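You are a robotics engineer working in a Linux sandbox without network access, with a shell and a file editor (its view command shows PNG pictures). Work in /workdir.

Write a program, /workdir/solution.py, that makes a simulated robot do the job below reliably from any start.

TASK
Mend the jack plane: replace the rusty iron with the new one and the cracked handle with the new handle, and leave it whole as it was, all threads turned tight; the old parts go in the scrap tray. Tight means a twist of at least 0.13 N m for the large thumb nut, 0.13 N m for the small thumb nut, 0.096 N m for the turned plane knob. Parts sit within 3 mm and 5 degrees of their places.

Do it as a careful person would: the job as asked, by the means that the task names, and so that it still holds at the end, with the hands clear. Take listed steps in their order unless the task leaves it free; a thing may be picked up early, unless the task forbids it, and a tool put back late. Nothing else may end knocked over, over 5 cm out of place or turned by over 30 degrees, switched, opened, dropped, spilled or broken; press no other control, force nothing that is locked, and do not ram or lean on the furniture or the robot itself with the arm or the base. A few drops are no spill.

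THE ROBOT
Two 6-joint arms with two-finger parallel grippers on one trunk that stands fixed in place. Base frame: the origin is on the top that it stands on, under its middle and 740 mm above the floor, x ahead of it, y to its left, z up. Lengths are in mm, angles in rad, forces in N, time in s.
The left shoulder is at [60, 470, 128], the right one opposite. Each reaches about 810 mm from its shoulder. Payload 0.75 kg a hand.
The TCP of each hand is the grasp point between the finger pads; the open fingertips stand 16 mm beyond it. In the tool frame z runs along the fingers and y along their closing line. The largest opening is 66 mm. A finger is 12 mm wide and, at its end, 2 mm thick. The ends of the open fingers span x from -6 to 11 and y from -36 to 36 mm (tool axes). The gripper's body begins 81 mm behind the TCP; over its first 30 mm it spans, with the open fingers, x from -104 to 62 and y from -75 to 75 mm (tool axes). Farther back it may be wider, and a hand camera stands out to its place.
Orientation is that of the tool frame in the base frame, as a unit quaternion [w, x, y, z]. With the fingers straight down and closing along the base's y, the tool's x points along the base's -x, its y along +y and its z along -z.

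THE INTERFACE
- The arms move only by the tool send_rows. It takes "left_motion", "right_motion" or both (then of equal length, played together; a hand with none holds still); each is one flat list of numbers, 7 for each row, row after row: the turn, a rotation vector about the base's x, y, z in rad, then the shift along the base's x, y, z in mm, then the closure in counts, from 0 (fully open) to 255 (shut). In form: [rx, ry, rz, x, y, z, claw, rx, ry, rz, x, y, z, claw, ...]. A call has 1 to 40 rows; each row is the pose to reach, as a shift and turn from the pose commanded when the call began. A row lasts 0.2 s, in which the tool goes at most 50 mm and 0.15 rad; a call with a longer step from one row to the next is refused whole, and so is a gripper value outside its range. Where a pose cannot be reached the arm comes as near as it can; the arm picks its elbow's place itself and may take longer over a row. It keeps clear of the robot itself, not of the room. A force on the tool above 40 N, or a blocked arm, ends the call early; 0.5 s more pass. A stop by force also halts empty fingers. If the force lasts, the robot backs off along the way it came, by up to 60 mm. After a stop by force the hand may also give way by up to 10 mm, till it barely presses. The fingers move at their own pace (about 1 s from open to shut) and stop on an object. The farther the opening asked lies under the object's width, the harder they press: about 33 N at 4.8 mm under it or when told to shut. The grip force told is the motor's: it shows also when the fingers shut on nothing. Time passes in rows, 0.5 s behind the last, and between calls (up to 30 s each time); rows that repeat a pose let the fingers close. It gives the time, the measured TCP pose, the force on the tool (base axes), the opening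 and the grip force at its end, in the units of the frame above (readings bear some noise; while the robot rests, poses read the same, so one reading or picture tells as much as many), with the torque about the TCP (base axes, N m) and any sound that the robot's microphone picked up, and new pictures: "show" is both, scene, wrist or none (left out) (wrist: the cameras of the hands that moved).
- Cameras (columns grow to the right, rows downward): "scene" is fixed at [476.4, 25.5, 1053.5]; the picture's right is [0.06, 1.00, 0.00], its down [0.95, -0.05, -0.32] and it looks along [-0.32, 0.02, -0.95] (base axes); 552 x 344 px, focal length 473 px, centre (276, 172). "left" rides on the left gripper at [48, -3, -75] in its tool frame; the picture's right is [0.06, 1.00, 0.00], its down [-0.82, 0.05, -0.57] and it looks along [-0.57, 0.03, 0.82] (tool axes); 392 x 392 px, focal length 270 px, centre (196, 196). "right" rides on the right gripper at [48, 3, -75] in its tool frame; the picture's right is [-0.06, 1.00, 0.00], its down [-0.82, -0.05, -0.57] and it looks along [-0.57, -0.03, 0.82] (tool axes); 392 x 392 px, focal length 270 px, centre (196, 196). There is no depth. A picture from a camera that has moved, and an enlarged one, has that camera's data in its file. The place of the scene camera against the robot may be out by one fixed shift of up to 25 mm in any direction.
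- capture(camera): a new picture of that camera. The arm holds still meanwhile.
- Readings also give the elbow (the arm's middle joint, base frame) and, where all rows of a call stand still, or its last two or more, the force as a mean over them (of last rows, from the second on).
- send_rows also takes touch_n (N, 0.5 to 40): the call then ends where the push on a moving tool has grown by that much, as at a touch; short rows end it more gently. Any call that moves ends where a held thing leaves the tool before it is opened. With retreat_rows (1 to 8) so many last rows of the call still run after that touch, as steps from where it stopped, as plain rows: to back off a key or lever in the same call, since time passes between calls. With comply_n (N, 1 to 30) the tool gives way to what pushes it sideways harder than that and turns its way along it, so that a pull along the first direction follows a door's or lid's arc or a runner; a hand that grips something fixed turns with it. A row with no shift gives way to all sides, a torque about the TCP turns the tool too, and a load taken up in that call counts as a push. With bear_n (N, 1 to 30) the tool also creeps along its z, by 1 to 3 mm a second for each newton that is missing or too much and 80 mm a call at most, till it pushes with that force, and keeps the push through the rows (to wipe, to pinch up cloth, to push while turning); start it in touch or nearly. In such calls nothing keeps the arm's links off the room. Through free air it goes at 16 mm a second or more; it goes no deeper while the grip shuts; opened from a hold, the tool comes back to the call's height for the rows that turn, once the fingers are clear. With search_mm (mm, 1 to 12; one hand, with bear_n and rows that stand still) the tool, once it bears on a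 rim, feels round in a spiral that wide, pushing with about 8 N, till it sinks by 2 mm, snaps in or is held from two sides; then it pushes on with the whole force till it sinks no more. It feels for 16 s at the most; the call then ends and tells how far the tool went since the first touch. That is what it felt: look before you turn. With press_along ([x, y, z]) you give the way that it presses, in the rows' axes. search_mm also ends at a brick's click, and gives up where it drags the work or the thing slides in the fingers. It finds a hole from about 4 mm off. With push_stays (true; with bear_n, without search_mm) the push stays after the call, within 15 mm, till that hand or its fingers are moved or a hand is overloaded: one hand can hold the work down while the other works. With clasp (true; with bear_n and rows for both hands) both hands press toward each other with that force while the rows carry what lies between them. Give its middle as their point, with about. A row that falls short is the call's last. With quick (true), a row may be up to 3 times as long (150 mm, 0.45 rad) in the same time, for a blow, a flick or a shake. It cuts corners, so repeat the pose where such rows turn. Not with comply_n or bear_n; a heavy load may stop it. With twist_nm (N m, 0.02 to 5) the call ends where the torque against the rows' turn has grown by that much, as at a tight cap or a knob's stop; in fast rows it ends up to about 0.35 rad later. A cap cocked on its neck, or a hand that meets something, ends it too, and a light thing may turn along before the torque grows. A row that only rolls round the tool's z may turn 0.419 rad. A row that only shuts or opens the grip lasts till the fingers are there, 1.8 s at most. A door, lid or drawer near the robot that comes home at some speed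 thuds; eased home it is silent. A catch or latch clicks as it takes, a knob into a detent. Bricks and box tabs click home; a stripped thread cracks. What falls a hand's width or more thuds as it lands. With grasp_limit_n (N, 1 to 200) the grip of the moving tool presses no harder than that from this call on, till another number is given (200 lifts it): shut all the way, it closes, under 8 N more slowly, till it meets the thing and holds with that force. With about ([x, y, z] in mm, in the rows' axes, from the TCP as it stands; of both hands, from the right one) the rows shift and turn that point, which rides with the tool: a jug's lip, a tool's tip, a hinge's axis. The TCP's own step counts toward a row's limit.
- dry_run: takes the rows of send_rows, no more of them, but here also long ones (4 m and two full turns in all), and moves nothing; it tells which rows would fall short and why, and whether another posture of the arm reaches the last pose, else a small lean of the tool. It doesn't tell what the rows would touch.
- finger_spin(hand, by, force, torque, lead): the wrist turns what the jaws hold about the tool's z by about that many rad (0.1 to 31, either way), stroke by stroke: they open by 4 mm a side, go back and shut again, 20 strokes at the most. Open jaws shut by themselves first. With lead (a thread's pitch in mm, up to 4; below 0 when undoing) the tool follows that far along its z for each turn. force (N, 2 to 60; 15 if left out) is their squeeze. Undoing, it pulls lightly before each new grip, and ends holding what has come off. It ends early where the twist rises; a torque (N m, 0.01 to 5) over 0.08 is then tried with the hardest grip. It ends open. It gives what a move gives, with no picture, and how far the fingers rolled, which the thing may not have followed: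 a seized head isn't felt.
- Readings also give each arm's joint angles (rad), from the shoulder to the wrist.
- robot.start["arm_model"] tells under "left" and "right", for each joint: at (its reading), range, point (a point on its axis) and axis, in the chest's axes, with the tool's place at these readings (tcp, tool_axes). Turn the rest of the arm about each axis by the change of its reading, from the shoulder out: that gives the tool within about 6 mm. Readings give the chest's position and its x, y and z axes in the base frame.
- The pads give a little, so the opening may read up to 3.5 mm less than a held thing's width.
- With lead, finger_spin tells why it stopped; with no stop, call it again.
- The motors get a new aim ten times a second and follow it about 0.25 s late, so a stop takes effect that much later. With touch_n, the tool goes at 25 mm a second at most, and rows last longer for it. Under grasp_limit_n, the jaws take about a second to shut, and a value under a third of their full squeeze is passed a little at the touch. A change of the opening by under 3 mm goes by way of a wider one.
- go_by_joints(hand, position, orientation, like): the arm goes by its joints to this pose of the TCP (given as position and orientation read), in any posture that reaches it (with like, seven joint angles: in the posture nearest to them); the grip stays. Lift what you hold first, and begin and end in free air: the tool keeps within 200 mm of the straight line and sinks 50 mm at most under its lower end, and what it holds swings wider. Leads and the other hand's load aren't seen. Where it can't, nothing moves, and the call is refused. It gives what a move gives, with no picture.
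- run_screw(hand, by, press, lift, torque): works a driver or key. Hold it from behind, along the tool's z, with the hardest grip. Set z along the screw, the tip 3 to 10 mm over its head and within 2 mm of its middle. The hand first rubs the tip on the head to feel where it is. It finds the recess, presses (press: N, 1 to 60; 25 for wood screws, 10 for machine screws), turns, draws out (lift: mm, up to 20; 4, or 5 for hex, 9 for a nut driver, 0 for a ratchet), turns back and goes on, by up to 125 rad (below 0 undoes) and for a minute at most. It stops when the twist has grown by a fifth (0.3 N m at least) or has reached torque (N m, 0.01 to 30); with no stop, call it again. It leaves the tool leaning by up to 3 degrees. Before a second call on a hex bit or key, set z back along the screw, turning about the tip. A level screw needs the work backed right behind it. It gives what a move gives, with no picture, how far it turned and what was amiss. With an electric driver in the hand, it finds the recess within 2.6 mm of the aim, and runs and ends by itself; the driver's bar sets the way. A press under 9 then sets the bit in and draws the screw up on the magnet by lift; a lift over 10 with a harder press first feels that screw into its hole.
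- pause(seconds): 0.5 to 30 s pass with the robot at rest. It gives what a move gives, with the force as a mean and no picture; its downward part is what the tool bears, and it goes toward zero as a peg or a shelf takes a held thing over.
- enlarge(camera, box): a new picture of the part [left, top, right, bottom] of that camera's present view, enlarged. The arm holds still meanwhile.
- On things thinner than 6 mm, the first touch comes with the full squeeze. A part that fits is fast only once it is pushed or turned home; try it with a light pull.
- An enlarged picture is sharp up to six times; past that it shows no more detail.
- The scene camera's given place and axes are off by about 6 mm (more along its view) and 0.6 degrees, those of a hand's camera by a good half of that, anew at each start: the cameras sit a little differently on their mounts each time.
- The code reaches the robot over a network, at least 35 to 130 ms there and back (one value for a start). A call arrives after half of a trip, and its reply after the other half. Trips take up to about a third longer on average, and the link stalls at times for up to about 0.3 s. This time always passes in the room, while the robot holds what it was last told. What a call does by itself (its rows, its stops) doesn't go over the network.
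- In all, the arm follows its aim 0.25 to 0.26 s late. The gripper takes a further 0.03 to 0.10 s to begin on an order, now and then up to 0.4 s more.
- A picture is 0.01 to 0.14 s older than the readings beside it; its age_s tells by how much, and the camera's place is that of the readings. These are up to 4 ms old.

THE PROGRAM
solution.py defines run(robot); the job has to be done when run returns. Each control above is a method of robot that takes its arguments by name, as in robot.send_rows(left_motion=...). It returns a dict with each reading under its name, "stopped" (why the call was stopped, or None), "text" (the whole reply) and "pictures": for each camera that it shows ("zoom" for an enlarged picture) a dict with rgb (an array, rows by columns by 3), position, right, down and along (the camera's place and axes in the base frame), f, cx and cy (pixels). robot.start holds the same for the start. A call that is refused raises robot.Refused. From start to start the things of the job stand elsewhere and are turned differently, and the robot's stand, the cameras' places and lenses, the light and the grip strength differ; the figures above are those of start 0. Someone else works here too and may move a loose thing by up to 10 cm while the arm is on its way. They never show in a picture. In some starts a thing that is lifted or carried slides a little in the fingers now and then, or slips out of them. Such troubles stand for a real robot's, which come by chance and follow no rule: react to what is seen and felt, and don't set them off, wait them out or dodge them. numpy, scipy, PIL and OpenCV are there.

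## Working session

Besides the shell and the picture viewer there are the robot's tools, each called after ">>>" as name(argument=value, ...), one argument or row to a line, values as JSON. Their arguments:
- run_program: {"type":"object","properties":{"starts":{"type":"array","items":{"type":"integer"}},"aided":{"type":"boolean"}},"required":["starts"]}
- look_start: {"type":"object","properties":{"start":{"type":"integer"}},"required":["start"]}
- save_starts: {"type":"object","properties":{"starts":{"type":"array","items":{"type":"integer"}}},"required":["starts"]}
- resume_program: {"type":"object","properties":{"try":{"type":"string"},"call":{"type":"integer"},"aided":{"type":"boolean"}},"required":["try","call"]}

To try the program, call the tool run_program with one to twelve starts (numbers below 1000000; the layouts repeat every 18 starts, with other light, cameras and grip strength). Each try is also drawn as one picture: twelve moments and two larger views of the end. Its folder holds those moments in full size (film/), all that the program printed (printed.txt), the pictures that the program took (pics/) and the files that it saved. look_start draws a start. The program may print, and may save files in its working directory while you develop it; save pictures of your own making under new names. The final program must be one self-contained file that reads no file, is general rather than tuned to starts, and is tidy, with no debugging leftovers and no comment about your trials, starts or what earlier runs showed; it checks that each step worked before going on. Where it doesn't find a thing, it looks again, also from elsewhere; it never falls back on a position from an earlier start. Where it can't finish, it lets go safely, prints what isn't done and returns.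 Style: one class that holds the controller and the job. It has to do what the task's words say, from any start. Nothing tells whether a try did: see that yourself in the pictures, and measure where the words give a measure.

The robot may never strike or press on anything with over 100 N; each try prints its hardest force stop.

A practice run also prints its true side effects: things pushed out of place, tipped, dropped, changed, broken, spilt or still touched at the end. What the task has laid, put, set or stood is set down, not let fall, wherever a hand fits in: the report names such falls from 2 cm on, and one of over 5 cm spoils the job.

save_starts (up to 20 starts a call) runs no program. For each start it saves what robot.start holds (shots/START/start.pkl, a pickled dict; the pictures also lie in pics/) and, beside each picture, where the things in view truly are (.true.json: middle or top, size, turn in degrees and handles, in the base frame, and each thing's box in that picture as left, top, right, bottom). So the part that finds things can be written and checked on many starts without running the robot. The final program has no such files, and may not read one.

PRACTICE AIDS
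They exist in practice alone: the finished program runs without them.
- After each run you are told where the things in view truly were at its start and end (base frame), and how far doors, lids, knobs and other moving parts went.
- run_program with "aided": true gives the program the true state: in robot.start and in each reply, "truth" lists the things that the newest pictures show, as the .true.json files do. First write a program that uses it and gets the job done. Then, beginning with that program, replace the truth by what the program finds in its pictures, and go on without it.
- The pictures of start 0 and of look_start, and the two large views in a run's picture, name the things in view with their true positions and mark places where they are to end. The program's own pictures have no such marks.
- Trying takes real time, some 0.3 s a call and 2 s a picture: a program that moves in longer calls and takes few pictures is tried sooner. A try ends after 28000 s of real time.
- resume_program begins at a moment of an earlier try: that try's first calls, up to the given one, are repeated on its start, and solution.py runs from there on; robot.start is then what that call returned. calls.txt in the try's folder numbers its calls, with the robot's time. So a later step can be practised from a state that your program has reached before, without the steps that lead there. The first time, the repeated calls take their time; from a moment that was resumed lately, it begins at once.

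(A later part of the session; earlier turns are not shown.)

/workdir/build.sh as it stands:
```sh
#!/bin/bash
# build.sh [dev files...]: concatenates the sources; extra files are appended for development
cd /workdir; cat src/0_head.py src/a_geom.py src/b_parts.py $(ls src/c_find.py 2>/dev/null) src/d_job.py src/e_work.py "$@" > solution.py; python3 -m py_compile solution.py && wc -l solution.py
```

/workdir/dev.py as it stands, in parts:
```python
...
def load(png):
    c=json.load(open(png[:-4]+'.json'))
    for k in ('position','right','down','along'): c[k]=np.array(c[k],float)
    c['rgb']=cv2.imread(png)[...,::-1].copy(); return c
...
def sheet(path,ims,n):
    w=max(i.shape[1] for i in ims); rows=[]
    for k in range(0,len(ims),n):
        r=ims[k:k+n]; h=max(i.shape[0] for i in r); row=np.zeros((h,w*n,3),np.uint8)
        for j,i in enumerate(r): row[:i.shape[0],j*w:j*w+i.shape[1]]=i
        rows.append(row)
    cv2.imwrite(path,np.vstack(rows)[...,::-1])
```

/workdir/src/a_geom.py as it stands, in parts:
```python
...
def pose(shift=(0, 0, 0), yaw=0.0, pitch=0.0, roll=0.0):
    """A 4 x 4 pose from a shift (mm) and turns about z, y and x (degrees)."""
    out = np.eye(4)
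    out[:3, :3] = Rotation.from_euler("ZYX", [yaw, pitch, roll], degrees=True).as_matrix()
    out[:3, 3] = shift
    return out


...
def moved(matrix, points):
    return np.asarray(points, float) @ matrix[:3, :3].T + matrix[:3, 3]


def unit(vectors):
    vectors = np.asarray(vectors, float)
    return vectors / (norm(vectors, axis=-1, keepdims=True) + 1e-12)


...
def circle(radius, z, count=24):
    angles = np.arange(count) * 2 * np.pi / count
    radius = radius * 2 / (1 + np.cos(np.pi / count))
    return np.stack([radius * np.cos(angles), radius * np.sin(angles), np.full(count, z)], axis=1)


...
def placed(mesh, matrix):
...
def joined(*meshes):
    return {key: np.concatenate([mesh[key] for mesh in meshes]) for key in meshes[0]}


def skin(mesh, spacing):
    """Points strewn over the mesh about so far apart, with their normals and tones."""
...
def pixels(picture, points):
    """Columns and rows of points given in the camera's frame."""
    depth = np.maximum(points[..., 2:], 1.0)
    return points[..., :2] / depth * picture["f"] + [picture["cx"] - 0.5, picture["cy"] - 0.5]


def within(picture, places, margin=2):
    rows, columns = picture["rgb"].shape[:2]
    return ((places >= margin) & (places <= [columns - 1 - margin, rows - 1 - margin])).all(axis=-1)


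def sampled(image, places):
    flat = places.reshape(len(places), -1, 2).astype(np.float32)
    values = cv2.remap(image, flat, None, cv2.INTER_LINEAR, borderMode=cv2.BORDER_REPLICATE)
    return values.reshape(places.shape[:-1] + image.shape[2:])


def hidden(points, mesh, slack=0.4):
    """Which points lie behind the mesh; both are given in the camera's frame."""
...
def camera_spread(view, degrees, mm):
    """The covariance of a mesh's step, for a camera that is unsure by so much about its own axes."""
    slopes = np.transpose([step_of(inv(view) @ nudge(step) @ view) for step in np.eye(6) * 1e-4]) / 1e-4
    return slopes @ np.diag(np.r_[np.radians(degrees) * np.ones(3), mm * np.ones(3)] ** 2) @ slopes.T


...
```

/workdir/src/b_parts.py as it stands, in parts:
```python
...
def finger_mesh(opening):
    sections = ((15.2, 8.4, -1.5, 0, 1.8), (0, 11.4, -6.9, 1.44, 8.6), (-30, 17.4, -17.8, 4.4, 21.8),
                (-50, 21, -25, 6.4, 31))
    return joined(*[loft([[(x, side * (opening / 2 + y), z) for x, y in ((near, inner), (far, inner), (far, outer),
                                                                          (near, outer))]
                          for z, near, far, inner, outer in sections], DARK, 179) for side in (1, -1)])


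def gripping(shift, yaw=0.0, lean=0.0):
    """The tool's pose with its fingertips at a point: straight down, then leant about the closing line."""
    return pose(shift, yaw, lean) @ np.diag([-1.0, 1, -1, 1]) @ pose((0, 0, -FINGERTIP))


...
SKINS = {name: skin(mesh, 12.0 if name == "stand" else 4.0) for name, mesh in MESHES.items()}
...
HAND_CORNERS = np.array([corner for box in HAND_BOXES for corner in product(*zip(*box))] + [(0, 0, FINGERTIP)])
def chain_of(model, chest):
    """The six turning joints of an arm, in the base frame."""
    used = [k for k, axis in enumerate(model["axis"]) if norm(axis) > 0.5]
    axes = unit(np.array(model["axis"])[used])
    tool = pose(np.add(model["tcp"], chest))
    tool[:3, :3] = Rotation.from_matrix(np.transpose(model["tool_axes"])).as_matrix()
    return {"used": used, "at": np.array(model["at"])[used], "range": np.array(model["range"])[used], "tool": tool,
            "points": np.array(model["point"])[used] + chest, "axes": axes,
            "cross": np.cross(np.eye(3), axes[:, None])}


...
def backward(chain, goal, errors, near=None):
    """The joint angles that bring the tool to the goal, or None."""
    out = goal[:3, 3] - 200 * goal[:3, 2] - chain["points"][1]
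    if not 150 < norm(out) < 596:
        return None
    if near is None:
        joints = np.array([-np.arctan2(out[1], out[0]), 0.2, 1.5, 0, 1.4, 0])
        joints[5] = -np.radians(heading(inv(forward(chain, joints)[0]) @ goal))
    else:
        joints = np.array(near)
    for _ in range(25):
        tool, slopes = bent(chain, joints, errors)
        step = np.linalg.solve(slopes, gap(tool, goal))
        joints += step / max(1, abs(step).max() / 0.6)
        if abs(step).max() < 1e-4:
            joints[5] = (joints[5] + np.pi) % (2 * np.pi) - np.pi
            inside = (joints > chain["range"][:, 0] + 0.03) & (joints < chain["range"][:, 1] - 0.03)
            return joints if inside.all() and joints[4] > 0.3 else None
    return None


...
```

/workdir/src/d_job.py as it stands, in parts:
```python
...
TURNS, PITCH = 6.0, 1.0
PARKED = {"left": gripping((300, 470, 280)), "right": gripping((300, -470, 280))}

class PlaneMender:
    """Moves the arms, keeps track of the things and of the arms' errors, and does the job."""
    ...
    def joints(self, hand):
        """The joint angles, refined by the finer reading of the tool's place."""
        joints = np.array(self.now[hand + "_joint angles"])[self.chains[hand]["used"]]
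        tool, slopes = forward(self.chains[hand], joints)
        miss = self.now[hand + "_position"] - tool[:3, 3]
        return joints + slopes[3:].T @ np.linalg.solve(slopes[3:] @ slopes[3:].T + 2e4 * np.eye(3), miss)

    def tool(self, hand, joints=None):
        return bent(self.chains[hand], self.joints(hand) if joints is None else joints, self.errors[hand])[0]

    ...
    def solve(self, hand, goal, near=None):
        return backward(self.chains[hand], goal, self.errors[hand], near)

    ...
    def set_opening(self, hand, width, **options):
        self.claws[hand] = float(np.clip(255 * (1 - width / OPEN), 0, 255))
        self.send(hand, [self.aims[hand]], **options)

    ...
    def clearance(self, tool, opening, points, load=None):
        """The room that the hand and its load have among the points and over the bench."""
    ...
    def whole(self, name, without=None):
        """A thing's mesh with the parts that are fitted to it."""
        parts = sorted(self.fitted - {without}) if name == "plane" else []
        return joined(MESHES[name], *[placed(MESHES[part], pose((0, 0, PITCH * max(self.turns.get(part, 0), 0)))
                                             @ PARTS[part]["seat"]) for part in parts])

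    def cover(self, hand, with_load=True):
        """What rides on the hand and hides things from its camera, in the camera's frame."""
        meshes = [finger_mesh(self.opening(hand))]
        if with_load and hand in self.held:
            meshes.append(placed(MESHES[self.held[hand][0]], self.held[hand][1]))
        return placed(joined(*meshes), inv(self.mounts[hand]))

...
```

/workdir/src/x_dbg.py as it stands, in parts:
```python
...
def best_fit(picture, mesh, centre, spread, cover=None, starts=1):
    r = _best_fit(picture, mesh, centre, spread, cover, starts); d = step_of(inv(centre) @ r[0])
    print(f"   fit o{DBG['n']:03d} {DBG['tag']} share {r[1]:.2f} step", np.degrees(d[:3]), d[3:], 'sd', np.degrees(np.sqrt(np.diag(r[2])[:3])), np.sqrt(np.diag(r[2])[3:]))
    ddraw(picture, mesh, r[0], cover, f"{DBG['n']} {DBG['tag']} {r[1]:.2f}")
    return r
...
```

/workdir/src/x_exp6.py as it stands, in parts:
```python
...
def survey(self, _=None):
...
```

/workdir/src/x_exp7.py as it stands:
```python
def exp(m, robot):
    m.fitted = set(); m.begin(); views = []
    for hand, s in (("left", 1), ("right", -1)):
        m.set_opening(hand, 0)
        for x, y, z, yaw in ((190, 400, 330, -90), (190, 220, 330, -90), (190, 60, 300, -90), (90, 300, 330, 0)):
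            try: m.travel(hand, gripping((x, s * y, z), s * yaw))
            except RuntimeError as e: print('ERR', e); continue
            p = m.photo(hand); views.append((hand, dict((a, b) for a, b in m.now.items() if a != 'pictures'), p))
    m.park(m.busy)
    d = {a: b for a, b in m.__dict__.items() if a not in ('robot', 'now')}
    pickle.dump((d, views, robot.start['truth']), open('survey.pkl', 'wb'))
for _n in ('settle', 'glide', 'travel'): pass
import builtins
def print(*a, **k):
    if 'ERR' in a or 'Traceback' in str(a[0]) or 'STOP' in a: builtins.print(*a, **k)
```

View /tmp/m1.png

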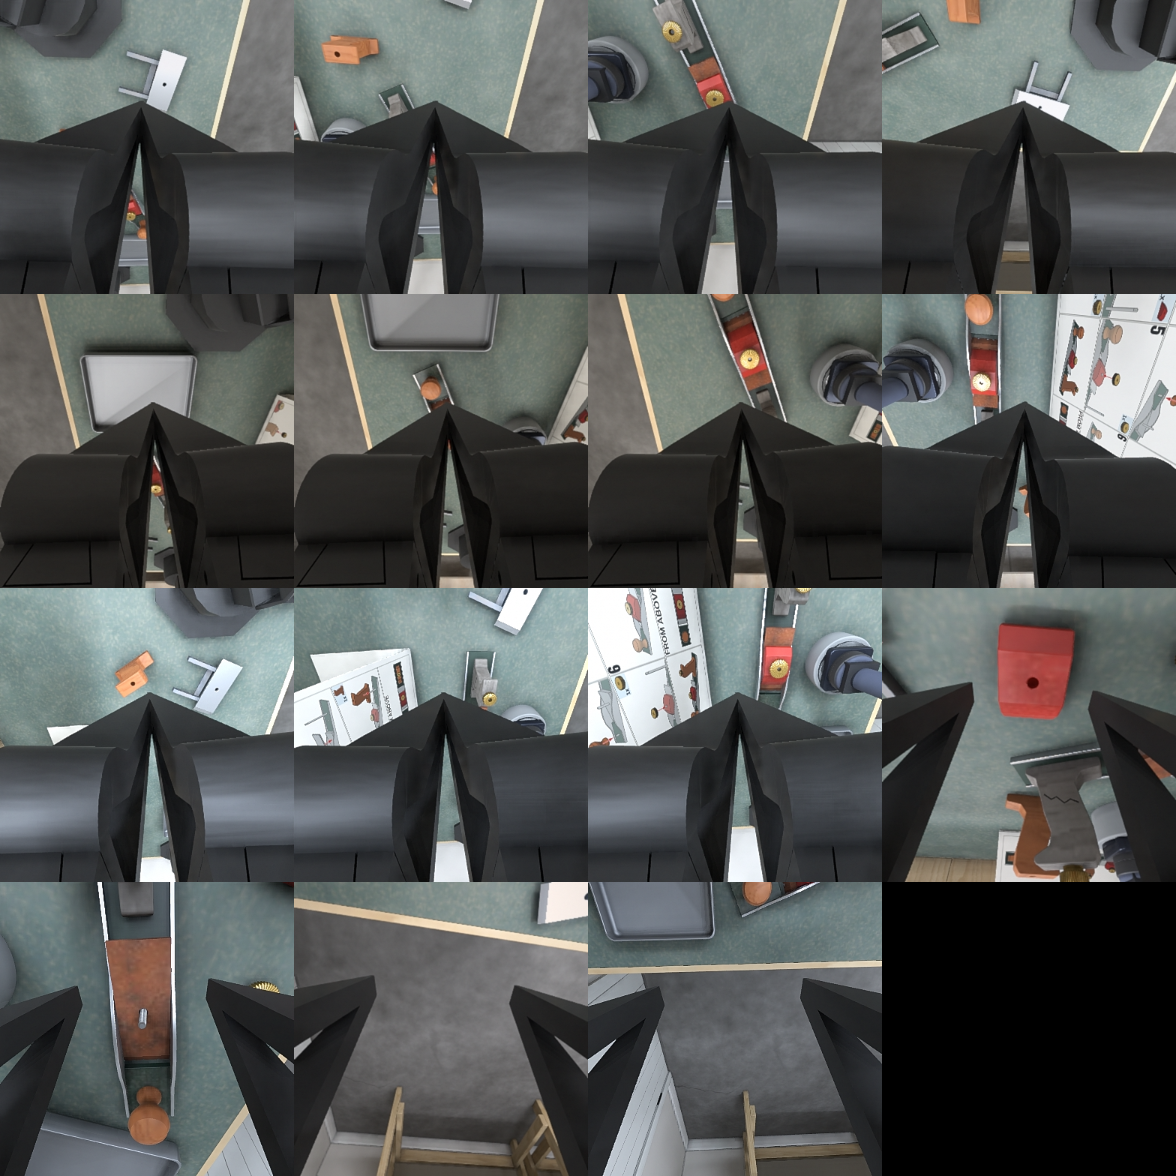

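```bash
cd /workdir && python3 - <<'EOF'
s=open('src/b_parts.py').read()
s=s.replace('''            inside = (joints > chain["range"][:, 0] + 0.03) & (joints < chain["range"][:, 1] - 0.03)
            return joints if inside.all() and joints[4] > 0.3 else None
''','''            inside = (joints > chain["range"][:, 0] + 0.03) & (joints < chain["range"][:, 1] - 0.03)
            elbow_out = np.cross(slopes[3:, 1] - slopes[3:, 2], slopes[:3, 1])[1] * np.sign(chain["points"][1, 1])
            return joints if inside.all() and joints[4] > 0.3 and elbow_out < chain["elbow room"] else None
''')
s=s.replace('''"cross": np.cross(np.eye(3), axes[:, None])}''','''"cross": np.cross(np.eye(3), axes[:, None]), "elbow room": 22}''')
open('src/b_parts.py','w').write(s)
s=open('src/d_job.py').read()
s=s.replace('''PARKED = {"left": gripping((300, 470, 280)), "right": gripping((300, -470, 280))}''','''PARKED = {"left": gripping((310, 430, 300)), "right": gripping((310, -430, 300))}''')
open('src/d_job.py','w').write(s)
EOF
./build.sh src/x_dbg.py; cat > t_a.py <<'EOF'
from off import *
d,views,tr=pickle.load(open('runs/022_start38/survey.pkl','rb'))
m=PlaneMender.__new__(PlaneMender); m.__dict__.update(d); m.now=views[0][1]
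ch=m.chains['left']; ch['elbow room']=22; pic=views[0][2]
cells=np.array([(x,y,15) for x in range(-40,321,20) for y in range(-20,421,20)],float)
cov=placed(finger_mesh(66),inv(m.mounts['left']))
mask=np.zeros((392,392),np.uint8)
for t in pixels(pic,cov['triangles']): cv2.fillConvexPoly(mask,np.clip(t,-3000,3000).round().astype(np.int32),1)
C=[]
ring=np.r_[circle(55,0,8),[(0,0,60)]]
for x,y,yaw,lean in product(range(90,331,30),range(60,431,30),range(-180,180,30),(0,)):
    T=gripping((x,y,300),yaw,lean); j=m.solve('left',T)
    if j is None or abs(j[5])>2.7 or m.clearance(T,66,SKINS['stand']['points'])<40 or moved(T,HAND_CORNERS)[:,1].max()>520: continue
    V=inv(T@m.mounts['left']); P=moved(V,cells[:,None]+ring); uv=pixels(pic,P)
    ok=within(pic,uv)&(sampled(mask,uv)==0)
    cam=(T@m.mounts['left'])[:3,3]; ang=np.degrees(np.arctan2(norm(cells[:,:2]-cam[:2],axis=1),cam[2]))
    C.append(((x,y,yaw,lean),j,ok.mean(1)**3*np.clip((55-ang)/12,0,1)))
print(len(C))
Q=np.array([c[2] for c in C])
for n in (3,4,5):
  best=(0,None)
  for seed in range(6):
    rng=np.random.default_rng(seed); S=list(rng.integers(len(C),size=n))
    for it in range(4):
        for k in range(n):
            o=Q[S[:k]+S[k+1:]].max(0); S[k]=int(np.maximum(Q,o).mean(1).argmax())
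    best=max(best,(Q[S].max(0).mean(),S))
  print(n,round(best[0],3),(Q[best[1]].max(0)>.6).mean().round(3),[(C[k][0],C[k][1][[0,1,5]].round(2).tolist()) for k in best[1]])
EOF
python3 t_a.py
```

```text
1242 solution.py
719
3 0.979 0.991 [((330, 330, -180, 0), [0.48, -0.15, -2.66]), ((90, 90, 120, 0), [1.49, 0.13, -2.7]), ((300, 120, -150, 0), [0.97, 0.32, -1.65])]
4 0.995 0.995 [((270, 120, 90, 0), [1.03, 0.24, 2.6]), ((180, 210, -150, 0), [1.14, -0.2, -1.48]), ((270, 330, -180, 0), [0.59, -0.31, -2.55]), ((330, 120, -150, 0), [0.91, 0.41, -1.71])]
5 1.0 1.0 [((90, 120, 60, 0), [1.49, 0.02, 2.53]), ((240, 60, -180, 0), [1.16, 0.45, -1.99]), ((180, 210, -60, 0), [1.14, -0.2, 0.09]), ((210, 240, 150, 0), [0.99, -0.24, -2.67]), ((240, 120, 90, 0), [1.1, 0.18, 2.67])]
```

```bash
cd /workdir && python3 - <<'EOF'
s=open('src/x_exp7.py').read()
s=s.replace("        m.set_opening(hand, 0)\n","")
s=s.replace("((190, 400, 330, -90), (190, 220, 330, -90), (190, 60, 300, -90), (90, 300, 330, 0))","((260, 400, 300, 90), (270, 120, 300, 80), (180, 210, 300, -150), (320, 120, 300, -150), (290, 330, 300, 180))")
open('src/x_exp7.py','w').write(s)
EOF
./build.sh src/x_dbg.py src/x_exp7.py; cat > t_a.py <<'EOF'
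from off import *
d,views,tr=pickle.load(open('runs/022_start38/survey.pkl','rb'))
m=PlaneMender.__new__(PlaneMender); m.__dict__.update(d); m.now=views[0][1]
for h,s in (('left',1),('right',-1)):
  m.chains[h]['elbow room']=22
  for x,y,z,yaw in ((310,430,300,0),(260, 400, 300, 90), (270, 120, 300, 80), (180, 210, 300, -150), (320, 120, 300, -150), (290, 330, 300, 180)):
    print(h,x,y,m.solve(h,gripping((x,s*y,z),s*yaw)))
EOF
python3 t_a.py
```

```text
1256 solution.py
left 310 430 [ 0.16 -0.31  1.6   0.    1.85  0.16]
left 260 400 None
left 270 120 [1.03 0.24 0.95 0.   1.95 2.43]
left 180 210 [ 1.14 -0.2   1.5  -0.    1.85 -1.48]
left 320 120 [ 0.93  0.38  0.74 -0.    2.02 -1.69]
left 290 330 [ 0.55 -0.26  1.55 -0.    1.85 -2.59]
right 310 430 [ 0.16 -0.31  1.6   0.    1.85  0.16]
right 260 400 None
right 270 120 [1.03 0.24 0.96 0.   1.95 2.43]
right 180 210 [ 1.14 -0.2   1.5  -0.    1.85 -1.48]
right 320 120 [ 0.93  0.38  0.75 -0.    2.02 -1.69]
right 290 330 [ 0.55 -0.26  1.55 -0.    1.85 -2.6 ]
```

```bash
cd /workdir && sed -i 's/(260, 400, 300, 90)/(300, 410, 300, 90)/' src/x_exp7.py && ./build.sh src/x_dbg.py src/x_exp7.py
```

```text
1256 solution.py
```

>>> run_program(
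  starts=[54,55,56,57,58,59,60,61,62,64,65,69],
  aided=true,
)

```text
start 54: the program ran to its end; ended at 98 s after 40 calls; force stops 0; side effects: none; picture: runs/023_start54/film.png
truly, at the start (base frame, mm): jack plane middle [164.0, -20.0, 54.0], turned 113.0 degrees; new iron middle [243.0, 322.0, 14.0], turned 75.0 degrees; lever cap middle [173.0, -41.0, 26.0], turned 113.0 degrees; new handle middle [53.0, 199.0, 47.0], turned -3.0 degrees; turned plane knob middle [212.0, -130.0, 32.0], turned 113.0 degrees; large thumb nut middle [171.0, -35.0, 50.0], turned 113.0 degrees; small thumb nut middle [126.0, 70.0, 107.0], turned 113.0 degrees; rusty iron middle [171.0, -35.0, 16.0], turned 113.0 degrees; cracked handle middle [126.0, 70.0, 53.0], turned 113.0 degrees; scrap top [210.0, -280.0, 4.0], turned 90.0 degrees; scrap tray middle [210.0, -280.0, 14.0], turned 90.0 degrees; iron rest middle [214.0, 330.0, 6.0], turned 75.0 degrees
truly, at the end (base frame, mm): jack plane middle [164.0, -20.0, 54.0], turned 113.0 degrees; new iron middle [243.0, 322.0, 14.0], turned 75.0 degrees; lever cap middle [173.0, -41.0, 26.0], turned 113.0 degrees; new handle middle [53.0, 199.0, 47.0], turned -3.0 degrees; turned plane knob middle [212.0, -130.0, 32.0], turned 113.0 degrees; large thumb nut middle [171.0, -35.0, 50.0], turned 113.0 degrees; small thumb nut middle [126.0, 70.0, 107.0], turned 113.0 degrees; rusty iron middle [171.0, -35.0, 16.0], turned 113.0 degrees; cracked handle middle [126.0, 70.0, 53.0], turned 113.0 degrees; scrap top [210.0, -280.0, 4.0], turned 90.0 degrees; iron rest middle [214.0, 330.0, 6.0], turned 75.0 degrees; scrap tray middle [210.0, -280.0, 14.0], turned 90.0 degrees

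start 55: the program ran to its end; ended at 102 s after 40 calls; force stops 0; side effects: none; picture: runs/023_start55/film.png
truly, at the start (base frame, mm): jack plane middle [103.0, 66.0, 54.0], turned 95.0 degrees; new iron middle [254.0, 254.0, 14.0], turned 120.0 degrees; lever cap middle [105.0, 43.0, 26.0], turned 95.0 degrees; new handle middle [218.0, 258.0, 28.0], turned -143.0 degrees; turned plane knob middle [113.0, -54.0, 32.0], turned 95.0 degrees; large thumb nut middle [104.0, 50.0, 50.0], turned 95.0 degrees; small thumb nut middle [95.0, 163.0, 107.0], turned 95.0 degrees; rusty iron middle [104.0, 49.0, 16.0], turned 95.0 degrees; cracked handle middle [95.0, 163.0, 53.0], turned 95.0 degrees; scrap top [160.0, -230.0, 4.0], turned 90.0 degrees; scrap tray middle [160.0, -230.0, 14.0], turned 90.0 degrees; iron rest middle [228.0, 239.0, 6.0], turned 120.0 degrees
truly, at the end (base frame, mm): jack plane middle [103.0, 66.0, 54.0], turned 95.0 degrees; new iron middle [254.0, 254.0, 14.0], turned 120.0 degrees; lever cap middle [105.0, 43.0, 26.0], turned 95.0 degrees; new handle middle [218.0, 258.0, 28.0], turned -143.0 degrees; turned plane knob middle [113.0, -54.0, 32.0], turned 95.0 degrees; large thumb nut middle [104.0, 50.0, 50.0], turned 95.0 degrees; small thumb nut middle [95.0, 163.0, 107.0], turned 95.0 degrees; rusty iron middle [104.0, 49.0, 16.0], turned 95.0 degrees; cracked handle middle [95.0, 163.0, 53.0], turned 95.0 degrees; scrap top [160.0, -230.0, 4.0], turned 90.0 degrees; iron rest middle [228.0, 239.0, 6.0], turned 120.0 degrees; scrap tray middle [160.0, -230.0, 14.0], turned 90.0 degrees

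start 56: the program ran to its end; ended at 101 s after 40 calls; force stops 0; side effects: none; picture: runs/023_start56/film.png
truly, at the start (base frame, mm): jack plane middle [161.0, 28.0, 54.0], turned 111.0 degrees; new iron middle [262.0, 318.0, 14.0], turned 107.0 degrees; lever cap middle [170.0, 7.0, 26.0], turned 111.0 degrees; new handle middle [33.0, 146.0, 47.0], turned -96.0 degrees; turned plane knob middle [205.0, -83.0, 32.0], turned 111.0 degrees; large thumb nut middle [167.0, 13.0, 50.0], turned 111.0 degrees; small thumb nut middle [125.0, 119.0, 107.0], turned 111.0 degrees; rusty iron middle [167.0, 13.0, 16.0], turned 111.0 degrees; cracked handle middle [125.0, 119.0, 53.0], turned 111.0 degrees; scrap top [160.0, -230.0, 4.0], turned 90.0 degrees; scrap tray middle [160.0, -230.0, 14.0], turned 90.0 degrees; iron rest middle [233.0, 309.0, 6.0], turned 107.0 degrees
truly, at the end (base frame, mm): jack plane middle [161.0, 28.0, 54.0], turned 111.0 degrees; new iron middle [262.0, 318.0, 14.0], turned 107.0 degrees; lever cap middle [170.0, 7.0, 26.0], turned 111.0 degrees; new handle middle [33.0, 146.0, 47.0], turned -96.0 degrees; turned plane knob middle [205.0, -83.0, 32.0], turned 111.0 degrees; large thumb nut middle [167.0, 13.0, 50.0], turned 111.0 degrees; small thumb nut middle [125.0, 119.0, 107.0], turned 111.0 degrees; rusty iron middle [167.0, 13.0, 16.0], turned 111.0 degrees; cracked handle middle [125.0, 119.0, 53.0], turned 111.0 degrees; scrap top [160.0, -230.0, 4.0], turned 90.0 degrees; iron rest middle [233.0, 309.0, 6.0], turned 107.0 degrees; scrap tray middle [160.0, -230.0, 14.0], turned 90.0 degrees

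start 57: the program ran to its end; ended at 100 s after 40 calls; force stops 0; side effects: none; picture: runs/023_start57/film.png
truly, at the start (base frame, mm): jack plane middle [145.0, 60.0, 54.0], turned 100.0 degrees; new iron middle [213.0, 352.0, 14.0], turned 101.0 degrees; lever cap middle [149.0, 38.0, 26.0], turned 100.0 degrees; new handle middle [274.0, 29.0, 47.0], turned 114.0 degrees; turned plane knob middle [166.0, -58.0, 32.0], turned 100.0 degrees; large thumb nut middle [147.0, 44.0, 50.0], turned 100.0 degrees; small thumb nut middle [127.0, 156.0, 107.0], turned 100.0 degrees; rusty iron middle [148.0, 43.0, 16.0], turned 100.0 degrees; cracked handle middle [127.0, 156.0, 53.0], turned 100.0 degrees; scrap top [160.0, -230.0, 4.0], turned 90.0 degrees; iron rest middle [184.0, 346.0, 6.0], turned 101.0 degrees; scrap tray middle [160.0, -230.0, 14.0], turned 90.0 degrees
truly, at the end (base frame, mm): jack plane middle [145.0, 60.0, 54.0], turned 100.0 degrees; new iron middle [213.0, 352.0, 14.0], turned 101.0 degrees; lever cap middle [149.0, 38.0, 26.0], turned 100.0 degrees; new handle middle [274.0, 29.0, 47.0], turned 114.0 degrees; turned plane knob middle [166.0, -58.0, 32.0], turned 100.0 degrees; large thumb nut middle [147.0, 44.0, 50.0], turned 100.0 degrees; small thumb nut middle [127.0, 156.0, 107.0], turned 100.0 degrees; rusty iron middle [148.0, 43.0, 16.0], turned 100.0 degrees; cracked handle middle [127.0, 156.0, 53.0], turned 100.0 degrees; scrap top [160.0, -230.0, 4.0], turned 90.0 degrees; iron rest middle [184.0, 346.0, 6.0], turned 101.0 degrees; scrap tray middle [160.0, -230.0, 14.0], turned 90.0 degrees

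start 58: the program ran to its end; ended at 98 s after 40 calls; force stops 0; side effects: none; picture: runs/023_start58/film.png
truly, at the start (base frame, mm): jack plane middle [154.0, 81.0, 54.0], turned 73.0 degrees; new iron middle [241.0, 388.0, 14.0], turned 96.0 degrees; lever cap middle [148.0, 59.0, 26.0], turned 73.0 degrees; new handle middle [-23.0, 178.0, 47.0], turned 81.0 degrees; turned plane knob middle [120.0, -34.0, 32.0], turned 73.0 degrees; large thumb nut middle [149.0, 65.0, 50.0], turned 73.0 degrees; small thumb nut middle [182.0, 174.0, 107.0], turned 73.0 degrees; rusty iron middle [149.0, 65.0, 16.0], turned 73.0 degrees; cracked handle middle [182.0, 174.0, 53.0], turned 73.0 degrees; scrap top [160.0, -230.0, 4.0], turned 90.0 degrees; iron rest middle [211.0, 385.0, 6.0], turned 96.0 degrees; scrap tray middle [160.0, -230.0, 14.0], turned 90.0 degrees
truly, at the end (base frame, mm): jack plane middle [154.0, 81.0, 54.0], turned 73.0 degrees; new iron middle [241.0, 388.0, 14.0], turned 96.0 degrees; lever cap middle [148.0, 59.0, 26.0], turned 73.0 degrees; new handle middle [-23.0, 178.0, 47.0], turned 81.0 degrees; turned plane knob middle [120.0, -34.0, 32.0], turned 73.0 degrees; large thumb nut middle [149.0, 65.0, 50.0], turned 73.0 degrees; small thumb nut middle [182.0, 174.0, 107.0], turned 73.0 degrees; rusty iron middle [149.0, 65.0, 16.0], turned 73.0 degrees; cracked handle middle [182.0, 174.0, 53.0], turned 73.0 degrees; scrap top [160.0, -230.0, 4.0], turned 90.0 degrees; iron rest middle [211.0, 385.0, 6.0], turned 96.0 degrees; scrap tray middle [160.0, -230.0, 14.0], turned 90.0 degrees

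start 59: the program ran to its end; ended at 99 s after 40 calls; force stops 0; side effects: none; picture: runs/023_start59/film.png
truly, at the start (base frame, mm): jack plane middle [136.0, 35.0, 54.0], turned 94.0 degrees; new iron middle [227.0, 298.0, 14.0], turned 101.0 degrees; lever cap middle [137.0, 12.0, 26.0], turned 94.0 degrees; new handle middle [39.0, 89.0, 47.0], turned 176.0 degrees; turned plane knob middle [143.0, -85.0, 32.0], turned 94.0 degrees; large thumb nut middle [137.0, 19.0, 50.0], turned 94.0 degrees; small thumb nut middle [130.0, 132.0, 107.0], turned 94.0 degrees; rusty iron middle [137.0, 18.0, 16.0], turned 94.0 degrees; cracked handle middle [130.0, 132.0, 53.0], turned 94.0 degrees; scrap top [160.0, -230.0, 4.0], turned 90.0 degrees; iron rest middle [197.0, 293.0, 6.0], turned 101.0 degrees; scrap tray middle [160.0, -230.0, 14.0], turned 90.0 degrees
truly, at the end (base frame, mm): jack plane middle [136.0, 35.0, 54.0], turned 94.0 degrees; new iron middle [227.0, 298.0, 14.0], turned 101.0 degrees; lever cap middle [137.0, 12.0, 26.0], turned 94.0 degrees; new handle middle [39.0, 89.0, 47.0], turned 176.0 degrees; turned plane knob middle [143.0, -85.0, 32.0], turned 94.0 degrees; large thumb nut middle [137.0, 19.0, 50.0], turned 94.0 degrees; small thumb nut middle [130.0, 132.0, 107.0], turned 94.0 degrees; rusty iron middle [137.0, 18.0, 16.0], turned 94.0 degrees; cracked handle middle [130.0, 132.0, 53.0], turned 94.0 degrees; scrap top [160.0, -230.0, 4.0], turned 90.0 degrees; iron rest middle [197.0, 293.0, 6.0], turned 101.0 degrees; scrap tray middle [160.0, -230.0, 14.0], turned 90.0 degrees

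start 60: the program ran to its end; ended at 103 s after 40 calls; force stops 0; side effects: none; picture: runs/023_start60/film.png
truly, at the start (base frame, mm): jack plane middle [133.0, 35.0, 54.0], turned 104.0 degrees; new iron middle [266.0, 297.0, 14.0], turned 75.0 degrees; lever cap middle [138.0, 13.0, 26.0], turned 104.0 degrees; new handle middle [269.0, 170.0, 47.0], turned -165.0 degrees; turned plane knob middle [161.0, -82.0, 32.0], turned 104.0 degrees; large thumb nut middle [137.0, 19.0, 50.0], turned 104.0 degrees; small thumb nut middle [110.0, 130.0, 107.0], turned 104.0 degrees; rusty iron middle [137.0, 18.0, 16.0], turned 104.0 degrees; cracked handle middle [110.0, 130.0, 53.0], turned 104.0 degrees; iron rest middle [237.0, 305.0, 6.0], turned 75.0 degrees; scrap tray middle [160.0, -230.0, 14.0], turned 90.0 degrees
truly, at the end (base frame, mm): jack plane middle [133.0, 35.0, 54.0], turned 104.0 degrees; new iron middle [266.0, 297.0, 14.0], turned 75.0 degrees; lever cap middle [138.0, 13.0, 26.0], turned 104.0 degrees; new handle middle [269.0, 170.0, 47.0], turned -165.0 degrees; turned plane knob middle [161.0, -82.0, 32.0], turned 104.0 degrees; large thumb nut middle [137.0, 19.0, 50.0], turned 104.0 degrees; small thumb nut middle [110.0, 130.0, 107.0], turned 104.0 degrees; rusty iron middle [137.0, 18.0, 16.0], turned 104.0 degrees; cracked handle middle [110.0, 130.0, 53.0], turned 104.0 degrees; scrap top [160.0, -230.0, 4.0], turned 90.0 degrees; iron rest middle [237.0, 305.0, 6.0], turned 75.0 degrees; scrap tray middle [160.0, -230.0, 14.0], turned 90.0 degrees

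start 61: the program ran to its end; ended at 100 s after 40 calls; force stops 0; side effects: none; picture: runs/023_start61/film.png
truly, at the start (base frame, mm): jack plane middle [111.0, -23.0, 54.0], turned -94.0 degrees; new iron middle [36.0, -264.0, 14.0], turned -114.0 degrees; lever cap middle [113.0, -1.0, 26.0], turned -94.0 degrees; new handle middle [208.0, -319.0, 47.0], turned 31.0 degrees; turned plane knob middle [120.0, 96.0, 32.0], turned -94.0 degrees; large thumb nut middle [113.0, -7.0, 50.0], turned -94.0 degrees; small thumb nut middle [104.0, -121.0, 107.0], turned -94.0 degrees; rusty iron middle [113.0, -7.0, 16.0], turned -94.0 degrees; cracked handle middle [104.0, -121.0, 53.0], turned -94.0 degrees; scrap top [40.0, 230.0, 4.0], turned -90.0 degrees; plane leaflet middle [333.0, 23.0, 133.0], turned -90.0 degrees; scrap tray middle [40.0, 230.0, 14.0], turned -90.0 degrees; iron rest middle [63.0, -277.0, 6.0], turned -114.0 degrees
truly, at the end (base frame, mm): jack plane middle [111.0, -23.0, 54.0], turned -94.0 degrees; new iron middle [36.0, -264.0, 14.0], turned -114.0 degrees; lever cap middle [113.0, -1.0, 26.0], turned -94.0 degrees; new handle middle [208.0, -319.0, 47.0], turned 31.0 degrees; turned plane knob middle [120.0, 96.0, 32.0], turned -94.0 degrees; large thumb nut middle [113.0, -7.0, 50.0], turned -94.0 degrees; small thumb nut middle [104.0, -121.0, 107.0], turned -94.0 degrees; rusty iron middle [113.0, -7.0, 16.0], turned -94.0 degrees; cracked handle middle [104.0, -121.0, 53.0], turned -94.0 degrees; scrap top [40.0, 230.0, 4.0], turned -90.0 degrees; iron rest middle [63.0, -277.0, 6.0], turned -114.0 degrees

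start 62: the program ran to its end; ended at 101 s after 40 calls; force stops 0; side effects: none; picture: runs/023_start62/film.png
truly, at the start (base frame, mm): jack plane middle [135.0, 18.0, 54.0], turned 102.0 degrees; new iron middle [242.0, 252.0, 14.0], turned 69.0 degrees; lever cap middle [140.0, -4.0, 26.0], turned 102.0 degrees; new handle middle [275.0, -43.0, 47.0], turned 35.0 degrees; turned plane knob middle [160.0, -100.0, 32.0], turned 102.0 degrees; large thumb nut middle [139.0, 2.0, 50.0], turned 102.0 degrees; small thumb nut middle [116.0, 114.0, 107.0], turned 102.0 degrees; rusty iron middle [139.0, 1.0, 16.0], turned 102.0 degrees; cracked handle middle [116.0, 114.0, 53.0], turned 102.0 degrees; scrap top [210.0, -280.0, 4.0], turned 90.0 degrees; scrap tray middle [210.0, -280.0, 14.0], turned 90.0 degrees; iron rest middle [214.0, 263.0, 6.0], turned 69.0 degrees
truly, at the end (base frame, mm): jack plane middle [135.0, 18.0, 54.0], turned 102.0 degrees; new iron middle [242.0, 252.0, 14.0], turned 69.0 degrees; lever cap middle [140.0, -4.0, 26.0], turned 102.0 degrees; new handle middle [275.0, -43.0, 47.0], turned 35.0 degrees; turned plane knob middle [160.0, -100.0, 32.0], turned 102.0 degrees; large thumb nut middle [139.0, 2.0, 50.0], turned 102.0 degrees; small thumb nut middle [116.0, 114.0, 107.0], turned 102.0 degrees; rusty iron middle [139.0, 1.0, 16.0], turned 102.0 degrees; cracked handle middle [116.0, 114.0, 53.0], turned 102.0 degrees; scrap top [210.0, -280.0, 4.0], turned 90.0 degrees; scrap tray middle [210.0, -280.0, 14.0], turned 90.0 degrees; iron rest middle [214.0, 263.0, 6.0], turned 69.0 degrees

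start 64: the program ran to its end; ended at 102 s after 40 calls; force stops 0; side effects: none; picture: runs/023_start64/film.png
truly, at the start (base frame, mm): jack plane middle [169.0, 76.0, 54.0], turned 87.0 degrees; new iron middle [267.0, 362.0, 14.0], turned 101.0 degrees; lever cap middle [168.0, 53.0, 26.0], turned 87.0 degrees; new handle middle [48.0, 234.0, 47.0], turned 34.0 degrees; turned plane knob middle [164.0, -44.0, 32.0], turned 87.0 degrees; large thumb nut middle [168.0, 60.0, 50.0], turned 87.0 degrees; small thumb nut middle [174.0, 174.0, 107.0], turned 87.0 degrees; rusty iron middle [168.0, 59.0, 16.0], turned 87.0 degrees; cracked handle middle [174.0, 174.0, 53.0], turned 87.0 degrees; scrap tray middle [160.0, -230.0, 14.0], turned 90.0 degrees; iron rest middle [237.0, 356.0, 6.0], turned 101.0 degrees
truly, at the end (base frame, mm): jack plane middle [169.0, 76.0, 54.0], turned 87.0 degrees; new iron middle [267.0, 362.0, 14.0], turned 101.0 degrees; lever cap middle [168.0, 53.0, 26.0], turned 87.0 degrees; new handle middle [48.0, 234.0, 47.0], turned 34.0 degrees; turned plane knob middle [164.0, -44.0, 32.0], turned 87.0 degrees; large thumb nut middle [168.0, 60.0, 50.0], turned 87.0 degrees; small thumb nut middle [174.0, 174.0, 107.0], turned 87.0 degrees; rusty iron middle [168.0, 59.0, 16.0], turned 87.0 degrees; cracked handle middle [174.0, 174.0, 53.0], turned 87.0 degrees; scrap top [160.0, -230.0, 4.0], turned 90.0 degrees; iron rest middle [237.0, 356.0, 6.0], turned 101.0 degrees; scrap tray middle [160.0, -230.0, 14.0], turned 90.0 degrees

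start 65: the program ran to its end; ended at 101 s after 40 calls; force stops 0; side effects: none; picture: runs/023_start65/film.png
truly, at the start (base frame, mm): jack plane middle [150.0, 79.0, 54.0], turned 78.0 degrees; new iron middle [183.0, 350.0, 14.0], turned 108.0 degrees; lever cap middle [145.0, 57.0, 26.0], turned 78.0 degrees; new handle middle [20.0, 242.0, 47.0], turned -101.0 degrees; turned plane knob middle [125.0, -39.0, 32.0], turned 78.0 degrees; large thumb nut middle [147.0, 63.0, 50.0], turned 78.0 degrees; small thumb nut middle [171.0, 174.0, 107.0], turned 78.0 degrees; rusty iron middle [147.0, 62.0, 16.0], turned 78.0 degrees; cracked handle middle [171.0, 174.0, 53.0], turned 78.0 degrees; scrap top [160.0, -230.0, 4.0], turned 90.0 degrees; iron rest middle [155.0, 341.0, 6.0], turned 108.0 degrees; scrap tray middle [160.0, -230.0, 14.0], turned 90.0 degrees
truly, at the end (base frame, mm): jack plane middle [150.0, 79.0, 54.0], turned 78.0 degrees; new iron middle [183.0, 350.0, 14.0], turned 108.0 degrees; lever cap middle [145.0, 57.0, 26.0], turned 78.0 degrees; new handle middle [20.0, 242.0, 47.0], turned -101.0 degrees; turned plane knob middle [125.0, -39.0, 32.0], turned 78.0 degrees; large thumb nut middle [147.0, 63.0, 50.0], turned 78.0 degrees; small thumb nut middle [171.0, 174.0, 107.0], turned 78.0 degrees; rusty iron middle [147.0, 62.0, 16.0], turned 78.0 degrees; cracked handle middle [171.0, 174.0, 53.0], turned 78.0 degrees; scrap top [160.0, -230.0, 4.0], turned 90.0 degrees; iron rest middle [155.0, 341.0, 6.0], turned 108.0 degrees; scrap tray middle [160.0, -230.0, 14.0], turned 90.0 degrees

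start 69: the program ran to its end; ended at 98 s after 40 calls; force stops 0; side effects: none; picture: runs/023_start69/film.png
truly, at the start (base frame, mm): jack plane middle [139.0, 92.0, 54.0], turned 78.0 degrees; new iron middle [262.0, 335.0, 14.0], turned 89.0 degrees; lever cap middle [135.0, 70.0, 26.0], turned 78.0 degrees; new handle middle [91.0, 114.0, 30.0], turned 141.0 degrees; turned plane knob middle [115.0, -26.0, 32.0], turned 78.0 degrees; large thumb nut middle [136.0, 76.0, 50.0], turned 78.0 degrees; small thumb nut middle [159.0, 188.0, 107.0], turned 78.0 degrees; rusty iron middle [136.0, 75.0, 16.0], turned 78.0 degrees; cracked handle middle [159.0, 188.0, 53.0], turned 78.0 degrees; iron rest middle [232.0, 336.0, 6.0], turned 89.0 degrees; scrap tray middle [160.0, -230.0, 14.0], turned 90.0 degrees
truly, at the end (base frame, mm): jack plane middle [139.0, 92.0, 54.0], turned 78.0 degrees; new iron middle [262.0, 335.0, 14.0], turned 89.0 degrees; lever cap middle [135.0, 70.0, 26.0], turned 78.0 degrees; new handle middle [91.0, 114.0, 30.0], turned 141.0 degrees; turned plane knob middle [115.0, -26.0, 32.0], turned 78.0 degrees; large thumb nut middle [136.0, 76.0, 50.0], turned 78.0 degrees; small thumb nut middle [159.0, 188.0, 107.0], turned 78.0 degrees; rusty iron middle [136.0, 75.0, 16.0], turned 78.0 degrees; cracked handle middle [159.0, 188.0, 53.0], turned 78.0 degrees; scrap top [160.0, -230.0, 4.0], turned 90.0 degrees; iron rest middle [232.0, 336.0, 6.0], turned 89.0 degrees; scrap tray middle [160.0, -230.0, 14.0], turned 90.0 degrees
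```

```bash
cd /workdir
cat > t_a.py <<'EOF'
import pickle, numpy as np, dev, cv2
ims=[]
for s,ks in ((55,range(10)),(69,range(5)),(61,(1,2,3,7,8))):
    d,views,tr=pickle.load(open(f'runs/023_start{s}/survey.pkl','rb'))
    ims+=[cv2.resize(views[k][2]['rgb'],None,fx=.66,fy=.66,interpolation=cv2.INTER_AREA) for k in ks]
dev.sheet('/tmp/m1.png',ims,5)
EOF
python3 t_a.py
```

```text
(no output)
```

View /tmp/m1.png

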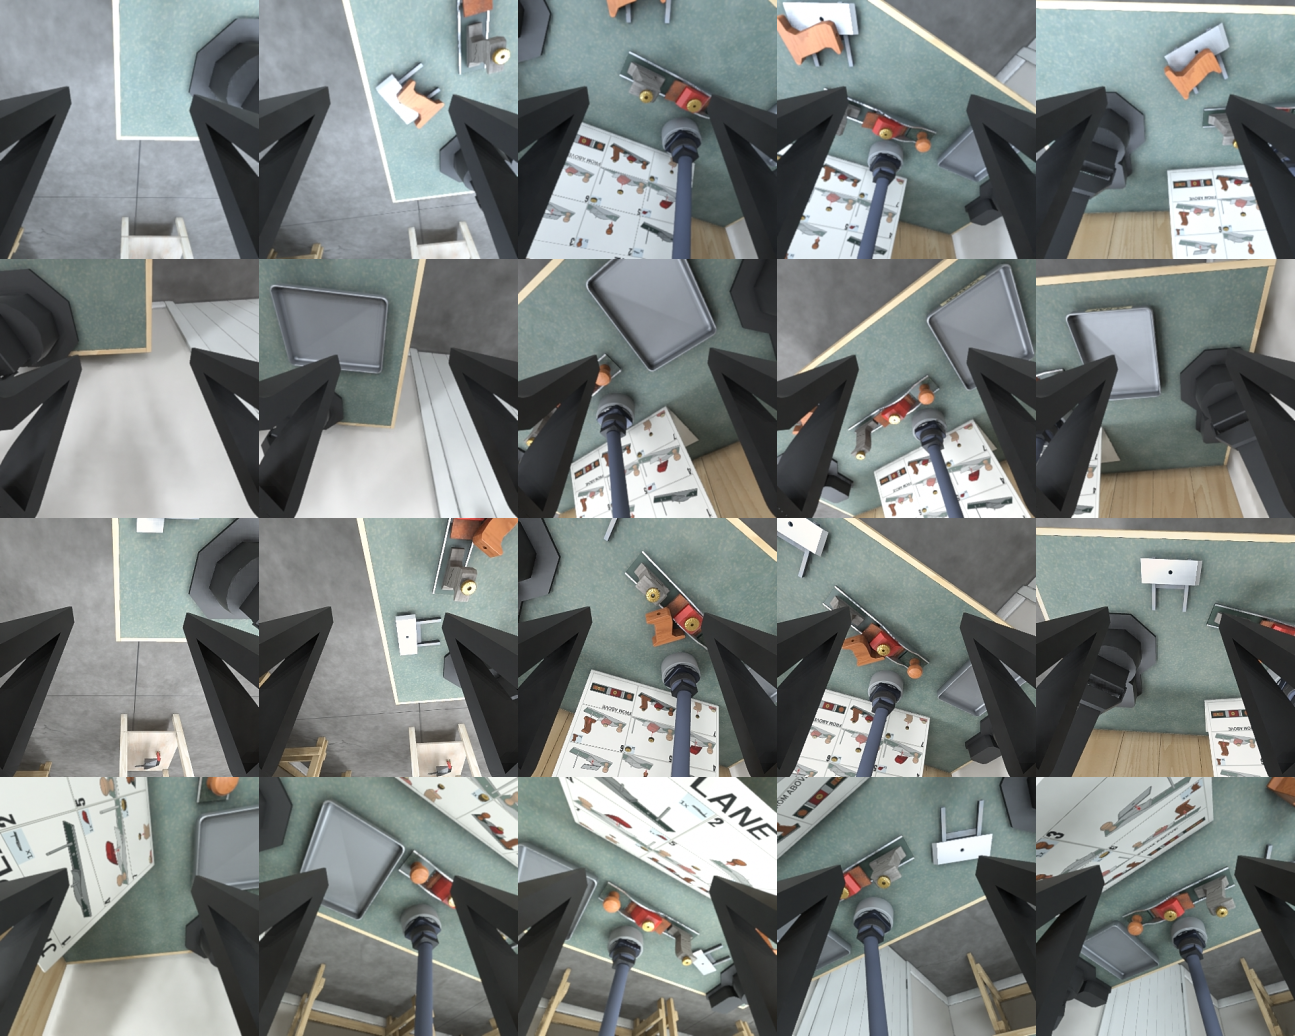

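```bash
cd /workdir && cat > t_a.py <<'EOF'
from off import *
from multiprocessing import Pool
TN={'plane':'jack plane','tray':'scrap tray','new iron':'new iron','new handle':'new handle'}
def one(s):
    d,views,tr=pickle.load(open(f'runs/023_start{s}/survey.pkl','rb')); tr={t['name']:t for t in tr}
    m=PlaneMender.__new__(PlaneMender); m.__dict__.update(d); m.fitted={"knob", "rusty iron", "cap", "large nut", "cracked handle", "small nut"}
    out=[]
    for k,(h,now,pic) in enumerate(views):
        m.now=now; cam=m.tool(h)@m.mounts[h]; cov=m.cover(h)
        L=np.log(cv2.GaussianBlur(pic['rgb'].astype(np.float32),(0,0),1)+4); F=np.dstack([L[...,0]-L[...,1],L[...,2]-L[...,1],L[...,1]])
        g=(F[...,0]<-0.1)&(F[...,0]+F[...,1]<-0.15)&(F[...,2]>3.8); ref=np.median(F[g],axis=0)
        out.append((s,k,'ref',ref,g.mean(),np.percentile(F[g]-ref,[5,95],axis=0)))
        for n,z in (('plane',0),('tray',0),('new iron',14),('new handle',0)):
            t=tr[TN[n]]
            if t['tilt']>5: continue
            V=inv(cam)@pose((*t['centre'][:2],z),t['yaw']); mesh=m.whole(n); sk=skin(mesh,4)
            P=moved(V,sk['points']); vis=within(pic,pixels(pic,P))&~hidden(P,cov)
            if vis.mean()<.7: continue
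            V,share,_=best_fit(pic,mesh,V,camera_spread(V,2.5,4),cov,12)
            if share<.75: continue
            P=moved(V,sk['points']); vis=within(pic,pixels(pic,P))&~hidden(P,joined(cov,placed(mesh,V)))&(((sk['facing']@V[:3,:3].T)*unit(P)).sum(1)<-.3)
            for tone in set(sk['paint'][vis]):
                c=sampled(F,pixels(pic,P[vis&(sk['paint']==tone)]))-ref
                if len(c)>8: out.append((s,k,(n,int(tone)),c,share))
    return out
if __name__=='__main__':
    R=sum(Pool(2).map(one,(54,55,56,57,58,59,60,61,62,64,65,69)),[]); pickle.dump(R,open('/tmp/tones.pkl','wb'))
    for s in (54,55,56,57,58,59,60,61,62,64,65,69): print(s,[np.round(r[3][:2],2).tolist() for r in R if r[0]==s and r[2]=='ref' and r[1] in (2,4,7,9)])
    print('mat spread',np.mean([r[5] for r in R if r[2]=='ref'],axis=0))
    for key in sorted({r[2] for r in R if r[2]!='ref'}):
        C=[r[3] for r in R if r[2]==key]; M=np.array([np.median(c,axis=0) for c in C])
        print(key,len(C),'med',np.median(M,0),'range',M.min(0),M.max(0),'pix10-90',*np.percentile(np.concatenate(C),[10,90],axis=0))
EOF
time python3 t_a.py
```

```text
numpy/_core/fromnumeric.py:3860: RuntimeWarning: Mean of empty slice.
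  return _methods._mean(a, axis=axis, dtype=dtype,
numpy/_core/_methods.py:136: RuntimeWarning: invalid value encountered in divide
  ret = um.true_divide(
numpy/_core/fromnumeric.py:3860: RuntimeWarning: Mean of empty slice.
  return _methods._mean(a, axis=axis, dtype=dtype,
numpy/_core/_methods.py:136: RuntimeWarning: invalid value encountered in divide
  ret = um.true_divide(
multiprocessing.pool.RemoteTraceback: 
"""
Traceback (most recent call last):
  File "/workdir/t_a.py", line 12, in one
    out.append((s,k,'ref',ref,g.mean(),np.percentile(F[g]-ref,[5,95],axis=0)))
                                       ~~~~~~~~~~~~~^^^^^^^^^^^^^^^^^^^^^^^^
IndexError: index -1 is out of bounds for axis 0 with size 0
"""

The above exception was the direct cause of the following exception:

Traceback (most recent call last):
  File "/workdir/t_a.py", line 27, in <module>
    R=sum(Pool(2).map(one,(54,55,56,57,58,59,60,61,62,64,65,69)),[]); pickle.dump(R,open('/tmp/tones.pkl','wb'))
          ~~~~~~~~~~~^^^^^^^^^^^^^^^^^^^^^^^^^^^^^^^^^^^^^^^^^^^
IndexError: index -1 is out of bounds for axis 0 with size 0

real	0m37.898s
user	1m12.429s
sys	0m2.111s
```

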